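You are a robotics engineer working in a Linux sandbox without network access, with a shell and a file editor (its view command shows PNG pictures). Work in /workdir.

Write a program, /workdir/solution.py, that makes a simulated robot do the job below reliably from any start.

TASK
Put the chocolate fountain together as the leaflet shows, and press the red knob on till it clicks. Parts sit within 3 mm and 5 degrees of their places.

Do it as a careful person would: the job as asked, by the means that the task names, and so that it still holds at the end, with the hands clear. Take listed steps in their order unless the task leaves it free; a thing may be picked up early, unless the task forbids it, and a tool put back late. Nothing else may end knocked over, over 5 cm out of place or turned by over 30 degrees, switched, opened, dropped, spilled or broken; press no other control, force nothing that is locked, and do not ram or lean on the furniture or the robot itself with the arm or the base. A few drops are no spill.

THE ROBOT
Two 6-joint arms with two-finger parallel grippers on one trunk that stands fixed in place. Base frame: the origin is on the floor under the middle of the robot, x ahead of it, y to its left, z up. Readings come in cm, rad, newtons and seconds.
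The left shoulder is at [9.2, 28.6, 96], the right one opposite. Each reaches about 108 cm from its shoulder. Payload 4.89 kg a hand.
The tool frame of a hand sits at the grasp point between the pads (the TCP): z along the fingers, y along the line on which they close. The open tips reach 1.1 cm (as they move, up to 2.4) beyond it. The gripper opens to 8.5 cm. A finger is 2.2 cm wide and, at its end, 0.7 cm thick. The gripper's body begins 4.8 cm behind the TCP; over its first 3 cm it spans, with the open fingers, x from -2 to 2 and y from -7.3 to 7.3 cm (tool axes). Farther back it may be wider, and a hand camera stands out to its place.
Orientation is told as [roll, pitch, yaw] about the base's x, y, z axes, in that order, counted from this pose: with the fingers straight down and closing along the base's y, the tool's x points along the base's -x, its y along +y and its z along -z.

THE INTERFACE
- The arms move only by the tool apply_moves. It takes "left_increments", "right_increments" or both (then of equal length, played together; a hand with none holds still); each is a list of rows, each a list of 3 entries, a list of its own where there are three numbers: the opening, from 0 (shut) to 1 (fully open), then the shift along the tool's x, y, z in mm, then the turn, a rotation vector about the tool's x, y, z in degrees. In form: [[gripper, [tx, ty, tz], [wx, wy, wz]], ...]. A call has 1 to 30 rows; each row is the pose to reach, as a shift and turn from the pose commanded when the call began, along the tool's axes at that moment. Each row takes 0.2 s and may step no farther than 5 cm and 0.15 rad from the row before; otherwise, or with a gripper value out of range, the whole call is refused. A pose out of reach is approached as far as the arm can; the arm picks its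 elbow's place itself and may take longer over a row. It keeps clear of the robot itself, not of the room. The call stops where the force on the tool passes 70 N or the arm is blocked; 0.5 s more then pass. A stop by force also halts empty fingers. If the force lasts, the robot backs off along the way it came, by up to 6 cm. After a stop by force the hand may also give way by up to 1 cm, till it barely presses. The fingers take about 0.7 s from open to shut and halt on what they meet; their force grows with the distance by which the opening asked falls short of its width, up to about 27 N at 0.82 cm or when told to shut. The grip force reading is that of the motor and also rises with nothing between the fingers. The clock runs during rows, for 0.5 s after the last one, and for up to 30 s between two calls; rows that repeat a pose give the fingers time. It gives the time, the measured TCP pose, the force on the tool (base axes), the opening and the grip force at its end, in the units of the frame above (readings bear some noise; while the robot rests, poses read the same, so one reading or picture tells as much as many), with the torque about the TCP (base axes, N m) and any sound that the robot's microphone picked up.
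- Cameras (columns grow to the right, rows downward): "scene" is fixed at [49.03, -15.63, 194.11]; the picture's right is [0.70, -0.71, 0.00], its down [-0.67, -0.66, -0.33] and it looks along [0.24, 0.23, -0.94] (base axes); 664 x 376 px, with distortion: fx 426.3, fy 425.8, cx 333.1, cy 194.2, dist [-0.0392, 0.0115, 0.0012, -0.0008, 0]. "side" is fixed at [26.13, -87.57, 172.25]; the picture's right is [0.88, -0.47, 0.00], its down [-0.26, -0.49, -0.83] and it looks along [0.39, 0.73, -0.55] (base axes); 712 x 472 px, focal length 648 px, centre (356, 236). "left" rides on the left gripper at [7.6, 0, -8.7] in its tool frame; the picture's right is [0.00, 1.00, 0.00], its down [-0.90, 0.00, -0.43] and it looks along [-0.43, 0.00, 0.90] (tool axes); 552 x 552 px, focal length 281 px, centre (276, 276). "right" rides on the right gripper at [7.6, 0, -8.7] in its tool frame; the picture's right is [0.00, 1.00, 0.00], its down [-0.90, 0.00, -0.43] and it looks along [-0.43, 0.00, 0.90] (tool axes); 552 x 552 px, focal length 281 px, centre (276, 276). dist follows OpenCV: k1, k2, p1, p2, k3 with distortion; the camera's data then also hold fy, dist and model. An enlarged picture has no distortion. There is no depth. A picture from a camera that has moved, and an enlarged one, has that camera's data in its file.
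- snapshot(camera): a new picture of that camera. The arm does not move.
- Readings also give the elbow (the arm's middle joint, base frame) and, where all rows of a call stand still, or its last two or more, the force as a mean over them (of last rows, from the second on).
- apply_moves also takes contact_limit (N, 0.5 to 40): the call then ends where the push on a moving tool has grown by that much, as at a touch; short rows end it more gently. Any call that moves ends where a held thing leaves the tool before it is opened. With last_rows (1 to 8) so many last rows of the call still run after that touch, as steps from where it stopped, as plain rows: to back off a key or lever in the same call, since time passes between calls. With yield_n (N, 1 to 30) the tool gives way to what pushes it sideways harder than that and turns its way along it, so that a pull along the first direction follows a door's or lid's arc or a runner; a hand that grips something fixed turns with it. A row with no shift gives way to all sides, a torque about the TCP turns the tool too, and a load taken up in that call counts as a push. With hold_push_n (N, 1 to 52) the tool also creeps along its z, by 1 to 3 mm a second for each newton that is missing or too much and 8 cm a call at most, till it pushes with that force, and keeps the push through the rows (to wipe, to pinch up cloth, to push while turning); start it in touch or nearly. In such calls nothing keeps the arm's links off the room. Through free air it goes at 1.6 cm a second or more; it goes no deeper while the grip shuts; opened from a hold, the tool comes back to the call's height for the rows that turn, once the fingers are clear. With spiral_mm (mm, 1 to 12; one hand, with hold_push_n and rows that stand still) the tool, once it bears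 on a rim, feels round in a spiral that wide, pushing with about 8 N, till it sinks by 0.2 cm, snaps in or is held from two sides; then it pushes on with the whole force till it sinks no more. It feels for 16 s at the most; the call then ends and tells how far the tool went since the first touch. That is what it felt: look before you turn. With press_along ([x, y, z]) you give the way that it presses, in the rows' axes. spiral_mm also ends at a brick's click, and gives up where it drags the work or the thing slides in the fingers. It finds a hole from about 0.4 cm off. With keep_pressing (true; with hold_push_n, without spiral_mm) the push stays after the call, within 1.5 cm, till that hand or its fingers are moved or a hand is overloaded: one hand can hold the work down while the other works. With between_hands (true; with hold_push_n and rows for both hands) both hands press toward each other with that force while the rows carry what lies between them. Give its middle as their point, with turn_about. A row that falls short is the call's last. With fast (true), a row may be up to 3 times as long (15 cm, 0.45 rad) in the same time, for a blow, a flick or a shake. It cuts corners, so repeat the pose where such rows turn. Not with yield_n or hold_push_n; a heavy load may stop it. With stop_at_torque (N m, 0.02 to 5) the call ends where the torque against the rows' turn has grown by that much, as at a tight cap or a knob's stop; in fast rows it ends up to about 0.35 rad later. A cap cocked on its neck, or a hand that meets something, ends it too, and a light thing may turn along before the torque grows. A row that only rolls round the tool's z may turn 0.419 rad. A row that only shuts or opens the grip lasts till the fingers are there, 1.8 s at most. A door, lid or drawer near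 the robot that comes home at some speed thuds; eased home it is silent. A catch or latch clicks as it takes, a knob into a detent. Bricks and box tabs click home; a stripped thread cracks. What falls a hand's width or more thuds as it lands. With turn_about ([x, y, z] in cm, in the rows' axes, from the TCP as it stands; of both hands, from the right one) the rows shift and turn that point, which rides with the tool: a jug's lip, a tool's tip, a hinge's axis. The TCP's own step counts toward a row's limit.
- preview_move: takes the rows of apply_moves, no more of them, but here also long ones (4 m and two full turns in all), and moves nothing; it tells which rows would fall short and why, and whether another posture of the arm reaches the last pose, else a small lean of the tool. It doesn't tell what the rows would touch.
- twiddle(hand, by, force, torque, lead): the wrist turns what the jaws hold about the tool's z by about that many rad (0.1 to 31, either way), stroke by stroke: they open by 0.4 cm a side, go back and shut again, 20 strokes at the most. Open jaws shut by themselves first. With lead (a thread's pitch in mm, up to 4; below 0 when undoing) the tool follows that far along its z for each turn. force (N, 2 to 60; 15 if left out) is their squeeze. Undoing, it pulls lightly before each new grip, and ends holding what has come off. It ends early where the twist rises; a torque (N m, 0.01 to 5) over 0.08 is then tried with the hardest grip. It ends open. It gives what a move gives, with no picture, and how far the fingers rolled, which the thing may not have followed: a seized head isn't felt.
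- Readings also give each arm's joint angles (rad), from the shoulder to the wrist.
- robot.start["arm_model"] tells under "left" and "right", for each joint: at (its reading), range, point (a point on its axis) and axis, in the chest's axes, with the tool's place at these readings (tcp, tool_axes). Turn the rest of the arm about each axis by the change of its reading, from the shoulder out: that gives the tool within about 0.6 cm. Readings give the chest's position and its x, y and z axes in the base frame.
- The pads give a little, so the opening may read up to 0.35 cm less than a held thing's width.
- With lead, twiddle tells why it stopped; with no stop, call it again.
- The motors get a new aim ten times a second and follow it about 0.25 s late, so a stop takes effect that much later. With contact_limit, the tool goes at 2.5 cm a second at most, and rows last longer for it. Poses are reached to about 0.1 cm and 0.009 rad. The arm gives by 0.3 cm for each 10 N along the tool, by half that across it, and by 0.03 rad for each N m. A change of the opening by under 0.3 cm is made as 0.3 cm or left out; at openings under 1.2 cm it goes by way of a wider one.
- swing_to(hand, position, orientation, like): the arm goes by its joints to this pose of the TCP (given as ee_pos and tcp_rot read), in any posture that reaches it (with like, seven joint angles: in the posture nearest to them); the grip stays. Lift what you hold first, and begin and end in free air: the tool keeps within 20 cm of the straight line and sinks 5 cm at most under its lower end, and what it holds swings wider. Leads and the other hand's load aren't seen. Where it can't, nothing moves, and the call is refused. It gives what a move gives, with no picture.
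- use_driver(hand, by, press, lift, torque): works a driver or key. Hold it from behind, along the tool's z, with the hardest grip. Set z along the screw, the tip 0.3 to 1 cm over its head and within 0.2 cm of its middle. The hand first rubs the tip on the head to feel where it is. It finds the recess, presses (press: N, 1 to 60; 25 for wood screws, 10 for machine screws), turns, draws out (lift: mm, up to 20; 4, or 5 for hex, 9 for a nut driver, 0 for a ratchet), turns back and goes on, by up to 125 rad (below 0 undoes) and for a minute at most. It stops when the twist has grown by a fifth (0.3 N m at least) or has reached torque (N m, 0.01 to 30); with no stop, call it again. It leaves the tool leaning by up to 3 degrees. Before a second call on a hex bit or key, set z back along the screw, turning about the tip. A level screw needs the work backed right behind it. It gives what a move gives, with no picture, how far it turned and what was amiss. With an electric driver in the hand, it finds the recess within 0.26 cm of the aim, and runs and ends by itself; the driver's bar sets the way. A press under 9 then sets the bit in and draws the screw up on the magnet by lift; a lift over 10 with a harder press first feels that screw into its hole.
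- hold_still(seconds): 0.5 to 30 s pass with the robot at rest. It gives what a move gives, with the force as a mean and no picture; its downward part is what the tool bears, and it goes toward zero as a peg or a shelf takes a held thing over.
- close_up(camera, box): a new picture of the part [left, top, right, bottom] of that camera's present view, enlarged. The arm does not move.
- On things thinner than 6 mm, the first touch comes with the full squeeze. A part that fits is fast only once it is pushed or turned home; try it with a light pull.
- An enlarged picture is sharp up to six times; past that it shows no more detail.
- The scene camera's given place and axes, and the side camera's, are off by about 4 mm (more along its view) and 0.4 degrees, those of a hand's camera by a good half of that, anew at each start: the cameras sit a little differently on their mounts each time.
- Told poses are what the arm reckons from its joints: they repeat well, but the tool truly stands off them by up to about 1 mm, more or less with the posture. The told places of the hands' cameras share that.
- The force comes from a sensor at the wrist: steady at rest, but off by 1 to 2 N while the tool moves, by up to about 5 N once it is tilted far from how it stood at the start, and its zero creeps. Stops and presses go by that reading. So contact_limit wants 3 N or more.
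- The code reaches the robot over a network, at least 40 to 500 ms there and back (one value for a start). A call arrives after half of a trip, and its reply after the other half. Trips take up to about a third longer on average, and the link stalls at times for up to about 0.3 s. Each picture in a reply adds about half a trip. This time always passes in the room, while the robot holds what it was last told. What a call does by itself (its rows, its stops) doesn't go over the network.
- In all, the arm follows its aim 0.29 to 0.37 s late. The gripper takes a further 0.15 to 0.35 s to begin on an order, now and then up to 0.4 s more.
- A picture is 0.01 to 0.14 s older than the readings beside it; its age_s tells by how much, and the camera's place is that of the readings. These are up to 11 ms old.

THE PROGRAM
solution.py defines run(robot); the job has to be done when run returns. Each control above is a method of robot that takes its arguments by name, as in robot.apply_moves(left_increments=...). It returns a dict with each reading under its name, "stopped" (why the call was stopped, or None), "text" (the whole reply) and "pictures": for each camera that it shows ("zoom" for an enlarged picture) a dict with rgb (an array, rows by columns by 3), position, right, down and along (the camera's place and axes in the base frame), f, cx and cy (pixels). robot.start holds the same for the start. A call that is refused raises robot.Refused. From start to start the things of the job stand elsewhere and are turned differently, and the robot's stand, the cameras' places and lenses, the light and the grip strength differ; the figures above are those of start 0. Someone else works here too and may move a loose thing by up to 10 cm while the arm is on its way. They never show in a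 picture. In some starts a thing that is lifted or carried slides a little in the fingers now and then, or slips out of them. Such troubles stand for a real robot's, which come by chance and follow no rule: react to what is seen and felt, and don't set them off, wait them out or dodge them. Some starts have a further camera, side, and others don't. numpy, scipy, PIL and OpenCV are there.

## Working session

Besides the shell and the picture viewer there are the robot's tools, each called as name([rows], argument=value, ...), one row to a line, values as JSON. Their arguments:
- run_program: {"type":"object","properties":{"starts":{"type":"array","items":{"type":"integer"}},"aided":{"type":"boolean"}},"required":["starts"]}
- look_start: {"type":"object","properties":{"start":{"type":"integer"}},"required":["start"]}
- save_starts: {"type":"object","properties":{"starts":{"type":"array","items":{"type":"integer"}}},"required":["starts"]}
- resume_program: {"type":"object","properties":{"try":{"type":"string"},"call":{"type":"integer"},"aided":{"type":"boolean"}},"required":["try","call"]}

Start 0 reads:
time_s: 0.0
left_ee_pos: [47.59, 38.18, 124.73]
left_tcp_rot: [0.0, 0.0, 0.0]
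left_wrist_force: [0.0, 0.0, 0.0]
left_moment: [0.0, 0.0, 0.0]
left_finger_gap: 8.51
left_gripper_force: 0.0
left_joint angles: [-0.236, -0.188, 0.0, 1.47, 1.281, 1.571, -0.236]
left_elbow: [-1.61, 39.53, 137.69]
right_ee_pos: [37.51, -9.86, 125.87]
right_tcp_rot: [0.0, 0.0, 0.0]
right_wrist_force: [0.0, 0.0, 0.0]
right_moment: [0.0, 0.0, 0.0]
right_finger_gap: 8.51
right_gripper_force: 0.1
right_joint angles: [0.494, -0.103, 0.0, 1.368, 1.265, 1.571, 0.492]
right_elbow: [1.79, -43.5, 138.31]
chest position: [-0.0, -0.0, 95.99]
chest axes: [[1.0, 0.0, 0.0], [0.0, 1.0, 0.0], [0.0, 0.0, 1.0]]
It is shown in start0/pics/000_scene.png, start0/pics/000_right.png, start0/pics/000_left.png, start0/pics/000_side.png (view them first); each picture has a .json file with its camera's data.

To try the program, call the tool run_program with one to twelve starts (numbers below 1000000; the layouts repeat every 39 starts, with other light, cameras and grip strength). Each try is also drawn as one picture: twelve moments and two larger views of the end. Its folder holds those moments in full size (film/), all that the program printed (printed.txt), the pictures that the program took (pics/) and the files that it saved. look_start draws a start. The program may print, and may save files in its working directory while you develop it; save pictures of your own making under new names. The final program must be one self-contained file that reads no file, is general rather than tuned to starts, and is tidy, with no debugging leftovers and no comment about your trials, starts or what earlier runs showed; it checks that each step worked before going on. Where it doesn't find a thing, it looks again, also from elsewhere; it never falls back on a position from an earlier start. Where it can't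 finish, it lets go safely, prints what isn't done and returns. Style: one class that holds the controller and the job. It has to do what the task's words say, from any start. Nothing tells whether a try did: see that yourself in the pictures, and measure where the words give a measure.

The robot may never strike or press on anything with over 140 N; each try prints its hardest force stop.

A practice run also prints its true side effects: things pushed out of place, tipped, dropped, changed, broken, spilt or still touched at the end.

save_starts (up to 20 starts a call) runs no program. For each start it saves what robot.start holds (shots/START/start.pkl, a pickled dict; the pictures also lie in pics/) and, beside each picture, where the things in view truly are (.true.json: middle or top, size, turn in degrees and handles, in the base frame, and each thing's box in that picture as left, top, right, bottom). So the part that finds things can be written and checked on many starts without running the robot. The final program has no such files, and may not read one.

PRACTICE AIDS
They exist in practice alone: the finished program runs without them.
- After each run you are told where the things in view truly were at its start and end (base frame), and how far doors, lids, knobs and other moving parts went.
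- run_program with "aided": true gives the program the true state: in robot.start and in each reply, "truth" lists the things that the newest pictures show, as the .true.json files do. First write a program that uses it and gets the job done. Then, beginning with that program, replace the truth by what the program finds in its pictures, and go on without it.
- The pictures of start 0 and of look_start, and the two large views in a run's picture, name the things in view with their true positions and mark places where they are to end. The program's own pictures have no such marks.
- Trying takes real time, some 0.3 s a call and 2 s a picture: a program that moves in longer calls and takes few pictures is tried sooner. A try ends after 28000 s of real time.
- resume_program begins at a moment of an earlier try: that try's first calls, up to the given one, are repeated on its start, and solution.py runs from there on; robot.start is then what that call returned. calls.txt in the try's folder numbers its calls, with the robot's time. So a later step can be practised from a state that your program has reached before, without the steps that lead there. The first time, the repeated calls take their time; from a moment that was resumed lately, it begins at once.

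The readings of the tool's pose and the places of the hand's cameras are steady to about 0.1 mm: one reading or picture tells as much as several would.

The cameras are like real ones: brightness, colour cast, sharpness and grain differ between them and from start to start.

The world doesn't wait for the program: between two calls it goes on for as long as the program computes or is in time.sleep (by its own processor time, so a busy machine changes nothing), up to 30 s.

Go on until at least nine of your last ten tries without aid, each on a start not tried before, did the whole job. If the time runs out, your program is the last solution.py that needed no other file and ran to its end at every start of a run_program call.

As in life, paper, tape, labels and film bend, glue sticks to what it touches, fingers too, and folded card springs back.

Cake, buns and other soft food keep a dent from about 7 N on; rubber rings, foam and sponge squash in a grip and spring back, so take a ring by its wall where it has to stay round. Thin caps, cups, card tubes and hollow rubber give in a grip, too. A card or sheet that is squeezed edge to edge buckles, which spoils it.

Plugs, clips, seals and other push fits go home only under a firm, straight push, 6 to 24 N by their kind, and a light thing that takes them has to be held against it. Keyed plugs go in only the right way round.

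```bash
cd /workdir; ls -laR . | head -50; for f in start0/pics/*.json; do echo $f; cat $f; echo; done; nproc; free -g; python3 -V; pip list 2>/dev/null
```

```text
.:
total 16
drwxr-xr-x  4 agent agent 4096 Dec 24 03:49 .
drwxr-xr-x 22 root  root  4096 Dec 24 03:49 ..
drwxr-xr-x  2 agent agent 4096 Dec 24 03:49 pics
drwxr-xr-x  3 agent agent 4096 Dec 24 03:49 start0

./pics:
total 8
drwxr-xr-x 2 agent agent 4096 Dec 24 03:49 .
drwxr-xr-x 4 agent agent 4096 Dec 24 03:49 ..

./start0:
total 12
drwxr-xr-x 3 agent agent 4096 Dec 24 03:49 .
drwxr-xr-x 4 agent agent 4096 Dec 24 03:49 ..
drwxr-xr-x 2 agent agent 4096 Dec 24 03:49 pics

./start0/pics:
total 1700
drwxr-xr-x 2 agent agent   4096 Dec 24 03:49 .
drwxr-xr-x 3 agent agent   4096 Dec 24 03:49 ..
-rw-r--r-- 1 agent agent    193 Jan  1  1970 000_left.json
-rw-r--r-- 1 agent agent 398597 Jan  1  1970 000_left.png
-rw-r--r-- 1 agent agent    195 Jan  1  1970 000_right.json
-rw-r--r-- 1 agent agent 366978 Jan  1  1970 000_right.png
-rw-r--r-- 1 agent agent    276 Jan  1  1970 000_scene.json
-rw-r--r-- 1 agent agent 423777 Jan  1  1970 000_scene.png
-rw-r--r-- 1 agent agent    196 Jan  1  1970 000_side.json
-rw-r--r-- 1 agent agent 516332 Jan  1  1970 000_side.png
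start0/pics/000_left.json
{"position": [39.95, 38.24, 133.4], "right": [0.0013, 1.0, 0.0003], "down": [0.9029, -0.0013, 0.4299], "along": [0.4299, -0.0004, -0.9029], "f": 280.7, "cx": 276.0, "cy": 276.0, "age_s": 0.027}
start0/pics/000_right.json
{"position": [29.99, -9.86, 134.57], "right": [0.0005, 1.0, -0.0002], "down": [0.9028, -0.0004, 0.4302], "along": [0.4302, -0.0005, -0.9028], "f": 280.7, "cx": 276.0, "cy": 276.0, "age_s": 0.034}
start0/pics/000_scene.json
{"position": [49.03, -15.63, 194.11], "right": [0.7044, -0.7098, 0.0], "down": [-0.6697, -0.6646, -0.3313], "along": [0.2352, 0.2334, -0.9435], "f": 426.3, "cx": 333.1, "cy": 194.2, "fy": 425.8, "dist": [-0.0392, 0.0115, 0.0012, -0.0008, 0], "model": "radial", "age_s": 0.041}
start0/pics/000_side.json
{"position": [26.13, -87.57, 172.25], "right": [0.8823, -0.4707, 0.0], "down": [-0.2605, -0.4884, -0.8328], "along": [0.392, 0.7348, -0.5535], "f": 648.4, "cx": 356.0, "cy": 236.0, "age_s": 0.041}
2
               total        used        free      shared  buff/cache   available
Mem:               3           0           3           0           0           3
Swap:              0           0           0
Python 3.13.15
```

View /workdir/start0/pics/000_scene.png

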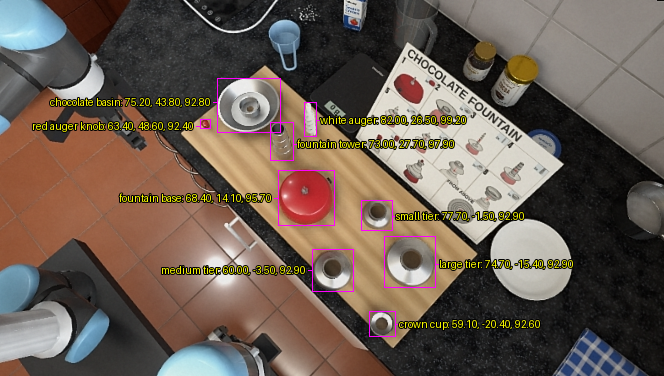

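View /workdir/start0/pics/000_side.png

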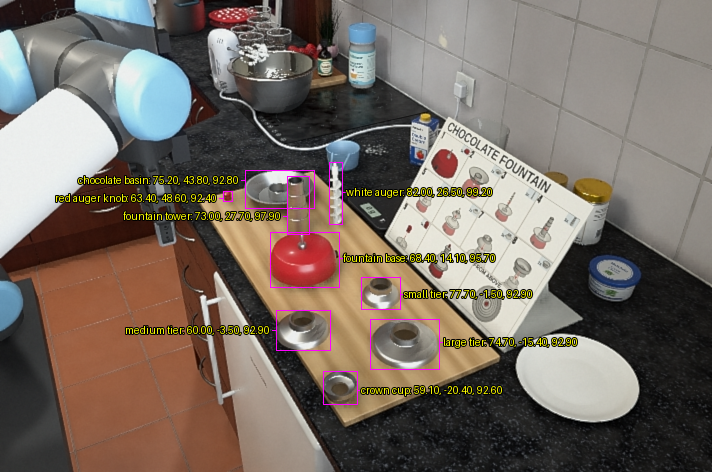

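View /workdir/start0/pics/000_left.png

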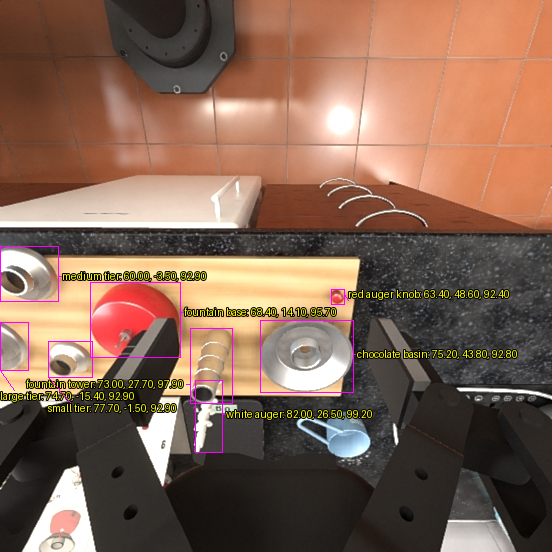

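View /workdir/start0/pics/000_right.png

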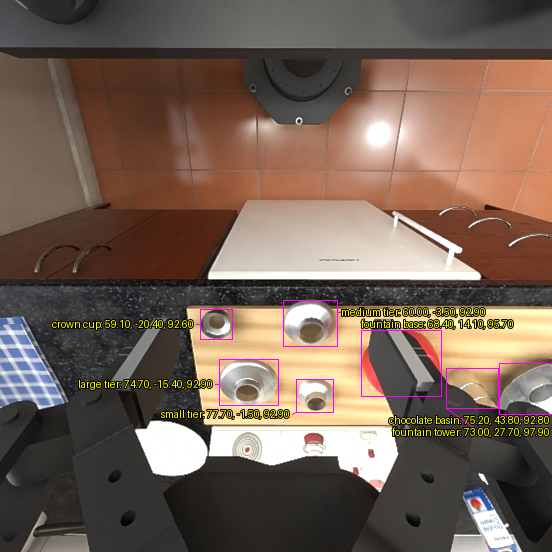

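save_starts(starts=[0,1,2,3,4,5,6,7,8,9,10,11,12,13,14,15,16,17,18,19])

```text
shots/0: start.pkl, pics/000_scene.true.json, pics/000_right.true.json, pics/000_left.true.json, pics/000_side.true.json
shots/1: start.pkl, pics/000_scene.true.json, pics/000_right.true.json, pics/000_left.true.json, pics/000_side.true.json
shots/2: start.pkl, pics/000_scene.true.json, pics/000_right.true.json, pics/000_left.true.json, pics/000_side.true.json
shots/3: start.pkl, pics/000_scene.true.json, pics/000_right.true.json, pics/000_left.true.json, pics/000_side.true.json
shots/4: start.pkl, pics/000_scene.true.json, pics/000_right.true.json, pics/000_left.true.json, pics/000_side.true.json
shots/5: start.pkl, pics/000_scene.true.json, pics/000_right.true.json, pics/000_left.true.json, pics/000_side.true.json
shots/6: start.pkl, pics/000_scene.true.json, pics/000_right.true.json, pics/000_left.true.json, pics/000_side.true.json
shots/7: start.pkl, pics/000_scene.true.json, pics/000_right.true.json, pics/000_left.true.json, pics/000_side.true.json
shots/8: start.pkl, pics/000_scene.true.json, pics/000_right.true.json, pics/000_left.true.json, pics/000_side.true.json
shots/9: start.pkl, pics/000_scene.true.json, pics/000_right.true.json, pics/000_left.true.json, pics/000_side.true.json
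shots/10: start.pkl, pics/000_scene.true.json, pics/000_right.true.json, pics/000_left.true.json, pics/000_side.true.json
shots/11: start.pkl, pics/000_scene.true.json, pics/000_right.true.json, pics/000_left.true.json, pics/000_side.true.json
shots/12: start.pkl, pics/000_scene.true.json, pics/000_right.true.json, pics/000_left.true.json, pics/000_side.true.json
shots/13: start.pkl, pics/000_scene.true.json, pics/000_right.true.json, pics/000_left.true.json, pics/000_side.true.json
shots/14: start.pkl, pics/000_scene.true.json, pics/000_right.true.json, pics/000_left.true.json, pics/000_side.true.json
shots/15: start.pkl, pics/000_scene.true.json, pics/000_right.true.json, pics/000_left.true.json, pics/000_side.true.json
shots/16: start.pkl, pics/000_scene.true.json, pics/000_right.true.json, pics/000_left.true.json, pics/000_side.true.json
shots/17: start.pkl, pics/000_scene.true.json, pics/000_right.true.json, pics/000_left.true.json, pics/000_side.true.json
shots/18: start.pkl, pics/000_scene.true.json, pics/000_right.true.json, pics/000_left.true.json, pics/000_side.true.json
shots/19: start.pkl, pics/000_scene.true.json, pics/000_right.true.json, pics/000_left.true.json, pics/000_side.true.json
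```

```bash
cd /workdir; cat > solution.py <<'EOF'
def run(robot):
    print(robot.start.keys())
    print(robot.start.get("text"))
    print(robot.start.get("arm_model"))
    print(robot.start.get("truth"))
    print([m for m in dir(robot) if not m.startswith('_')])
    r = robot.close_up(camera="side", box=[370,100,600,350])
    print(r["text"])
    r = robot.close_up(camera="scene", box=[350,30,570,250])
    r = robot.close_up(camera="side", box=[410,110,530,230])
    r = robot.close_up(camera="side", box=[480,150,600,270])
    r = robot.close_up(camera="side", box=[380,190,500,310])
    r = robot.close_up(camera="side", box=[440,220,560,340])
    r = robot.close_up(camera="side", box=[210,150,360,300])
    r = robot.close_up(camera="side", box=[270,270,450,420])
    print({k:(v if k!='pictures' else {c:{kk:(vv if kk!='rgb' else vv.shape) for kk,vv in p.items()} for c,p in v.items()}) for k,v in r.items()})
EOF
python3 -c "import numpy, scipy, cv2, PIL; print(numpy.__version__, scipy.__version__, cv2.__version__, PIL.__version__)"; which gcc g++ cc
```

```text
2.3.5 1.16.1 4.12.0 12.3.0which: no gcc in (/usr/local/sbin:/usr/local/bin:/usr/sbin:/usr/bin:/sbin:/bin)
which: no g++ in (/usr/local/sbin:/usr/local/bin:/usr/sbin:/usr/bin:/sbin:/bin)
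which: no cc in (/usr/local/sbin:/usr/local/bin:/usr/sbin:/usr/bin:/sbin:/bin)
```

run_program(starts=[0], aided=true)

```text
start 0: the program ran to its end; ended at 2 s after 8 calls; force stops 0; side effects: none; picture: runs/002_start0/film.png
truly, at the start (base frame, cm): fountain base middle [68.4, 14.1, 95.7], turned 80.0 degrees; chocolate basin middle [75.2, 43.8, 92.8], turned -2.0 degrees; white auger middle [82.0, 26.5, 99.2], turned -90.0 degrees; fountain tower middle [73.0, 27.7, 97.9], turned -140.0 degrees; large tier middle [74.7, -15.4, 92.9], turned 93.0 degrees; medium tier middle [60.0, -3.5, 92.9], turned 24.0 degrees; small tier middle [77.7, -1.5, 92.9], turned -14.0 degrees; crown cup middle [59.1, -20.4, 92.6], turned -13.0 degrees; red auger knob middle [63.4, 48.6, 92.4], turned -30.0 degrees
truly, at the end (base frame, cm): fountain base middle [68.4, 14.1, 95.7], turned 80.0 degrees; chocolate basin middle [75.2, 43.8, 92.8], turned -2.0 degrees; white auger middle [82.0, 26.5, 99.2], turned -90.0 degrees; fountain tower middle [73.0, 27.7, 97.9], turned -140.0 degrees; large tier middle [74.7, -15.4, 92.9], turned 93.0 degrees; medium tier middle [60.0, -3.5, 92.9], turned 24.0 degrees; small tier middle [77.7, -1.5, 92.9], turned -14.0 degrees; crown cup middle [59.1, -20.4, 92.6], turned -13.0 degrees; red auger knob middle [63.4, 48.6, 92.4], turned -30.0 degrees
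ountain tower', 'centre': [73.0, 27.7, 97.9], 'size': [4.8, 4.8, 13.0], 'yaw': -140.0, 'tilt': 0, 'foot_top_z': [91.4, 104.4]}, {'name': 'large tier', 'centre': [74.7, -15.4, 92.9], 'size': [12.4, 12.4, 3.0], 'yaw': 93.0, 'tilt': 0, 'foot_top_z': [91.4, 94.4]}, {'name': 'medium tier', 'centre': [60.0, -3.5, 92.9], 'size': [10.0, 10.0, 3.0], 'yaw': 24.0, 'tilt': 0, 'foot_top_z': [91.4, 94.4]}, {'name': 'small tier', 'centre': [77.7, -1.5, 92.9], 'size': [7.8, 7.8, 3.0], 'yaw': -14.0, 'tilt': 0, 'foot_top_z': [91.4, 94.4]}, {'name': 'crown cup', 'centre': [59.1, -20.4, 92.6], 'size': [5.6, 5.6, 2.4], 'yaw': -13.0, 'tilt': 0, 'foot_top_z': [91.4, 93.8]}, {'name': 'red auger knob', 'centre': [63.4, 48.6, 92.4], 'size': [2.0, 2.0, 2.0], 'yaw': -30.0, 'tilt': 0, 'foot_top_z': [91.4, 93.4]}]
['Refused', 'start']
1.89 times; it has an f, cx and cy of its own
{'stopped': None, 'text': '3.15 times; it has an f, cx and cy of its own', '3.15 times; it has an f, cx and cy of its own': '', 'truth': [{'name': 'fountain base', 'centre': [68.4, 14.1, 95.7], 'size': [14.0, 14.6, 8.6], 'yaw': 80.0, 'tilt': 0, 'foot_top_z': [91.4, 100.0]}, {'name': 'chocolate basin', 'centre': [75.2, 43.8, 92.8], 'size': [16.6, 16.6, 2.9], 'yaw': -2.0, 'tilt': 0, 'foot_top_z': [91.4, 94.3]}, {'name': 'white auger', 'centre': [82.0, 26.5, 99.2], 'size': [2.6, 2.6, 15.6], 'yaw': -90.0, 'tilt': 0, 'foot_top_z': [91.4, 107.0]}, {'name': 'fountain tower', 'centre': [73.0, 27.7, 97.9], 'size': [4.8, 4.8, 13.0], 'yaw': -140.0, 'tilt': 0, 'foot_top_z': [91.4, 104.4]}, {'name': 'large tier', 'centre': [74.7, -15.4, 92.9], 'size': [12.4, 12.4, 3.0], 'yaw': 93.0, 'tilt': 0, 'foot_top_z': [91.4, 94.4]}, {'name': 'medium tier', 'centre': [60.0, -3.5, 92.9], 'size': [10.0, 10.0, 3.0], 'yaw': 24.0, 'tilt': 0, 'foot_top_z':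 [91.4, 94.4]}, {'name': 'small tier', 'centre': [77.7, -1.5, 92.9], 'size': [7.8, 7.8, 3.0], 'yaw': -14.0, 'tilt': 0, 'foot_top_z': [91.4, 94.4]}, {'name': 'crown cup', 'centre': [59.1, -20.4, 92.6], 'size': [5.6, 5.6, 2.4], 'yaw': -13.0, 'tilt': 0, 'foot_top_z': [91.4, 93.8]}, {'name': 'red auger knob', 'centre': [63.4, 48.6, 92.4], 'size': [2.0, 2.0, 2.0], 'yaw': -30.0, 'tilt': 0, 'foot_top_z': [91.4, 93.4]}], 'pictures': {'zoom': {'position': array([ 26.13, -87.57, 172.25]), 'right': array([ 0.8823, -0.4707,  0.    ]), 'down': array([-0.2605, -0.4884, -0.8328]), 'along': array([ 0.392 ,  0.7348, -0.5535]), 'f': 2040.3, 'cx': 343.4, 'cy': -107.0, 'age_s': 0.052, 'rgb': (472, 712, 3)}}}
```

```bash
cd /workdir; ls -R runs | head -60; cat runs/002_start0/printed.txt | head -c 6000; cat runs/002_start0/calls.txt; cat shots/0/pics/000_scene.true.json
```

```text
runs:
002_start0

runs/002_start0:
calls.txt
film
film.png
pics
printed.txt
solution.py

runs/002_start0/film:
00_0s.png
01_0s.png
02_0s.png
03_0s.png
04_0s.png
05_0s.png
06_2s.png
07_2s.png
08_2s.png
09_2s.png
10_2s.png
11_2s.png

runs/002_start0/pics:
000_left.json
000_left.png
000_right.json
000_right.png
000_scene.json
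000_scene.png
000_side.json
000_side.png
001_zoom.json
001_zoom.png
002_zoom.json
002_zoom.png
003_zoom.json
003_zoom.png
004_zoom.json
004_zoom.png
005_zoom.json
005_zoom.png
006_zoom.json
006_zoom.png
007_zoom.json
007_zoom.png
008_zoom.json
008_zoom.png
dict_keys(['stopped', 'text', 'time_s', 'left_ee_pos', 'left_tcp_rot', 'left_wrist_force', 'left_moment', 'left_finger_gap', 'left_gripper_force', 'left_joint angles', 'left_elbow', 'right_ee_pos', 'right_tcp_rot', 'right_wrist_force', 'right_moment', 'right_finger_gap', 'right_gripper_force', 'right_joint angles', 'right_elbow', 'chest position', 'chest axes', 'truth', 'pictures', 'arm_model'])
time_s: 0.0
left_ee_pos: [47.59, 38.18, 124.73]
left_tcp_rot: [0.0, 0.0, 0.0]
left_wrist_force: [0.0, 0.0, 0.0]
left_moment: [0.0, 0.0, 0.0]
left_finger_gap: 8.51
left_gripper_force: 0.0
left_joint angles: [-0.236, -0.188, 0.0, 1.47, 1.281, 1.571, -0.236]
left_elbow: [-1.61, 39.53, 137.69]
right_ee_pos: [37.51, -9.86, 125.87]
right_tcp_rot: [0.0, 0.0, 0.0]
right_wrist_force: [0.0, 0.0, 0.0]
right_moment: [0.0, 0.0, 0.0]
right_finger_gap: 8.51
right_gripper_force: 0.1
right_joint angles: [0.494, -0.103, 0.0, 1.368, 1.265, 1.571, 0.492]
right_elbow: [1.79, -43.5, 138.31]
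chest position: [-0.0, -0.0, 95.99]
chest axes: [[1.0, 0.0, 0.0], [0.0, 1.0, 0.0], [0.0, 0.0, 1.0]]
{'left': {'at': [-0.23492, -0.18884, 0.0, 1.47009, 1.28107, 1.57045, -0.2351], 'range': [[-2.96706, 2.96706], [-1.65806, 1.95477], [0.0, 0.0], [0.03491, 2.86234], [-1.15192, 4.76475], [-2.96706, 2.96706], [-3.05433, 3.05433]], 'point': [[6.0, 42.0, 0.0], [9.21, 28.58, 0.0], [9.21, 28.58, 0.0], [-1.6, 39.46, 41.74], [34.94, 48.2, 52.94], [37.89, 35.85, 52.94], [47.62, 38.18, 42.94]], 'axis': [[0.0, 0.0, -1.0], [-0.2327, 0.9725, 0.0], [0.0, 0.0, 0.0], [-0.2327, 0.9725, 0.0], [0.2327, -0.9725, 0.0], [0.9725, 0.2327, 0.0001], [-0.0001, 0.0002, 1.0]], 'slides': [False, False, False, False, False, False, False], 'tcp': [47.62, 38.18, 28.74], 'tool_axes': [[-1.0, 0.0001, -0.0001], [0.0001, 1.0, -0.0002], [0.0001, -0.0002, -1.0]]}, 'right': {'at': [0.4934, -0.1035, 0.0, 1.36886, 1.26519, 1.57149, 0.49253], 'range': [[-2.96706, 2.96706], [-1.65806, 1.95477], [0.0, 0.0], [0.03491, 2.86234], [-1.15192, 4.76475], [-2.96706, 2.96706], [-3.05433, 3.05433]], 'point': [[6.0, -42.0, 0.0], [-0.54, -29.85, 0.0], [-0.54, -29.85, 0.0], [1.8, -43.46, 42.27], [34.73, -25.76, 54.06], [28.71, -14.57, 54.06], [37.52, -9.84, 44.06]], 'axis': [[0.0, 0.0, 1.0], [-0.4737, 0.8807, 0.0], [0.0, 0.0, 0.0], [-0.4737, 0.8807, 0.0], [0.4737, -0.8807, 0.0], [-0.8807, -0.4737, 0.0001], [0.0002, -0.0006, -1.0]], 'slides': [False, False, False, False, False, False, False], 'tcp': [37.52, -9.85, 29.86], 'tool_axes': [[-1.0, -0.0009, -0.0002], [-0.0009, 1.0, -0.0006], [0.0002, -0.0006, -1.0]]}}
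[{'name': 'fountain base', 'centre': [68.4, 14.1, 95.7], 'size': [14.0, 14.6, 8.6], 'yaw': 80.0, 'tilt': 0, 'foot_top_z': [91.4, 100.0]}, {'name': 'chocolate basin', 'centre': [75.2, 43.8, 92.8], 'size': [16.6, 16.6, 2.9], 'yaw': -2.0, 'tilt': 0, 'foot_top_z': [91.4, 94.3]}, {'name': 'white auger', 'centre': [82.0, 26.5, 99.2], 'size': [2.6, 2.6, 15.6], 'yaw': -90.0, 'tilt': 0, 'foot_top_z': [91.4, 107.0]}, {'name': 'fountain tower', 'centre': [73.0, 27.7, 97.9], 'size': [4.8, 4.8, 13.0], 'yaw': -140.0, 'tilt': 0, 'foot_top_z': [91.4, 104.4]}, {'name': 'large tier', 'centre': [74.7, -15.4, 92.9], 'size': [12.4, 12.4, 3.0], 'yaw': 93.0, 'tilt': 0, 'foot_top_z': [91.4, 94.4]}, {'name': 'medium tier', 'centre': [60.0, -3.5, 92.9], 'size': [10.0, 10.0, 3.0], 'yaw': 24.0, 'tilt': 0, 'foot_top_z': [91.4, 94.4]}, {'name': 'small tier', 'centre': [77.7, -1.5, 92.9], 'size': [7.8, 7.8, 3.0], 'yaw': -14.0, 'tilt': 0, 'foot_top_z': [91.4, 94.4]}, {'name': 'crown cup', 'centre': [59.1, -20.4, 92.6], 'size': [5.6, 5.6, 2.4], 'yaw': -13.0, 'tilt': 0, 'foot_top_z': [91.4, 93.8]}, {'name': 'red auger knob', 'centre': [63.4, 48.6, 92.4], 'size': [2.0, 2.0, 2.0], 'yaw': -30.0, 'tilt': 0, 'foot_top_z': [91.4, 93.4]}]
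['Refused', 'start']
1.89 times; it has an f, cx and cy of its own
{'stopped': None, 'text': '3.15 times; it has an f, cx and cy of its own', '3.15 times; it has an f, cx and cy of its own': '', 'truth': [{'name': 'fountain base', 'centre': [68.4, 14.1, 95.7], 'size': [14.0, 14.6, 8.6], 'yaw': 80.0, 'tilt': 0, 'foot_top_z': [91.4, 100.0]}, {'name': 'chocolate basin', 'centre': [75.2, 43.8, 92.8], 'size': [16.6, 16.6, 2.9], 'yaw': -2.0, 'tilt': 0, 'foot_top_z': [91.4, 94.3]}, {'name': 'white auger', 'centre': [82.0, 26.5, 99.2], 'size': [2.6, 2.6, 15.6], 'yaw': -90.0, 'tilt': 0, 'foot_top_z': [91.4, 107.0]}, {'name': 'fountain tower', 'centre': [73.0, 27.7, 97.9], 'size': [4.8, 4.8, 13.0], 'yaw': -140.0, 'tilt': 0, 'foot_top_z': [91.4, 104.4]}, {'name': 'large tier', 'centre': [74.7, -15.4, 92.9], 'size': [12.4, 12.4, 3.0], 'yaw': 93.0, 'tilt': 0, 'foot_top_z': [91.4, 94.4]}, {'name': 'medium tier', 'centre': [60.0, -3.5, 92.9], 'size': [10.0, 10.0, 3.0], 'yaw': 24.0, 'tilt': 0, 'foot_top_z': [91.4, 94.4]}, {'name': 'small tier', 'centre': [77.7, -1.5, 92.9], 'size': [7.8, 7.8, 3.0], 'yaw': -14.0, 'tilt': 0, 'foot_top_z': [91.4, 94.4]}, {'name': 'crown cup', 'centre': [59.1, -20.4, 92.6], 'size': [5.6, 5.6, 2.4], 'yaw': -13.0, 'tilt': 0, 'foot_top_z': [91.4, 93.8]}, {'name': 'red auger knob', 'centre': [63.4, 48.6, 92.4], 'size': [2.0, 2.0, 2.0], 'yaw': -30.0, 'tilt': 0, 'foot_top_z': [91.4, 93.4]}], 'pictures': {'zoom': {'position': array([ 26.13, -87.57, 172.25]), 'right': array([ 0.8823, -0.4707,  0.    ]), 'down': array([-0.2605, -0.4884, -0.8328]), 'along': array([ 0.392 ,  0.7348, -0.5535]), 'f': 2040.3, 'cx': 343.4, 'cy': -107.0, 'age_s': 0.052, 'rgb': (472, 712, 3)}}}
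1 0.1 s close_up
2 0.3 s close_up
3 0.5 s close_up
4 0.7 s close_up
5 0.9 s close_up
6 1.1 s close_up
7 1.3 s close_up
8 1.5 s close_up
{"time_s": 0.0, "things": [{"name": "fountain base", "centre": [68.4, 14.1, 95.7], "size": [14.0, 14.6, 8.6], "yaw": 80.0, "tilt": 0, "foot_top_z": [91.4, 100.0], "box": [278, 170, 334, 225]}, {"name": "chocolate basin", "centre": [75.2, 43.8, 92.8], "size": [16.6, 16.6, 2.9], "yaw": -2.0, "tilt": 0, "foot_top_z": [91.4, 94.3], "box": [217, 78, 280, 132]}, {"name": "white auger", "centre": [82.0, 26.5, 99.2], "size": [2.6, 2.6, 15.6], "yaw": -90.0, "tilt": 0, "foot_top_z": [91.4, 107.0], "box": [304, 102, 316, 136]}, {"name": "fountain tower", "centre": [73.0, 27.7, 97.9], "size": [4.8, 4.8, 13.0], "yaw": -140.0, "tilt": 0, "foot_top_z": [91.4, 104.4], "box": [270, 122, 293, 160]}, {"name": "large tier", "centre": [74.7, -15.4, 92.9], "size": [12.4, 12.4, 3.0], "yaw": 93.0, "tilt": 0, "foot_top_z": [91.4, 94.4], "box": [384, 236, 435, 287]}, {"name": "medium tier", "centre": [60.0, -3.5, 92.9], "size": [10.0, 10.0, 3.0], "yaw": 24.0, "tilt": 0, "foot_top_z": [91.4, 94.4], "box": [312, 249, 353, 291]}, {"name": "small tier", "centre": [77.7, -1.5, 92.9], "size": [7.8, 7.8, 3.0], "yaw": -14.0, "tilt": 0, "foot_top_z": [91.4, 94.4], "box": [361, 200, 392, 230]}, {"name": "crown cup", "centre": [59.1, -20.4, 92.6], "size": [5.6, 5.6, 2.4], "yaw": -13.0, "tilt": 0, "foot_top_z": [91.4, 93.8], "box": [369, 311, 395, 336]}, {"name": "red auger knob", "centre": [63.4, 48.6, 92.4], "size": [2.0, 2.0, 2.0], "yaw": -30.0, "tilt": 0, "foot_top_z": [91.4, 93.4], "box": [200, 119, 210, 128]}]}
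```

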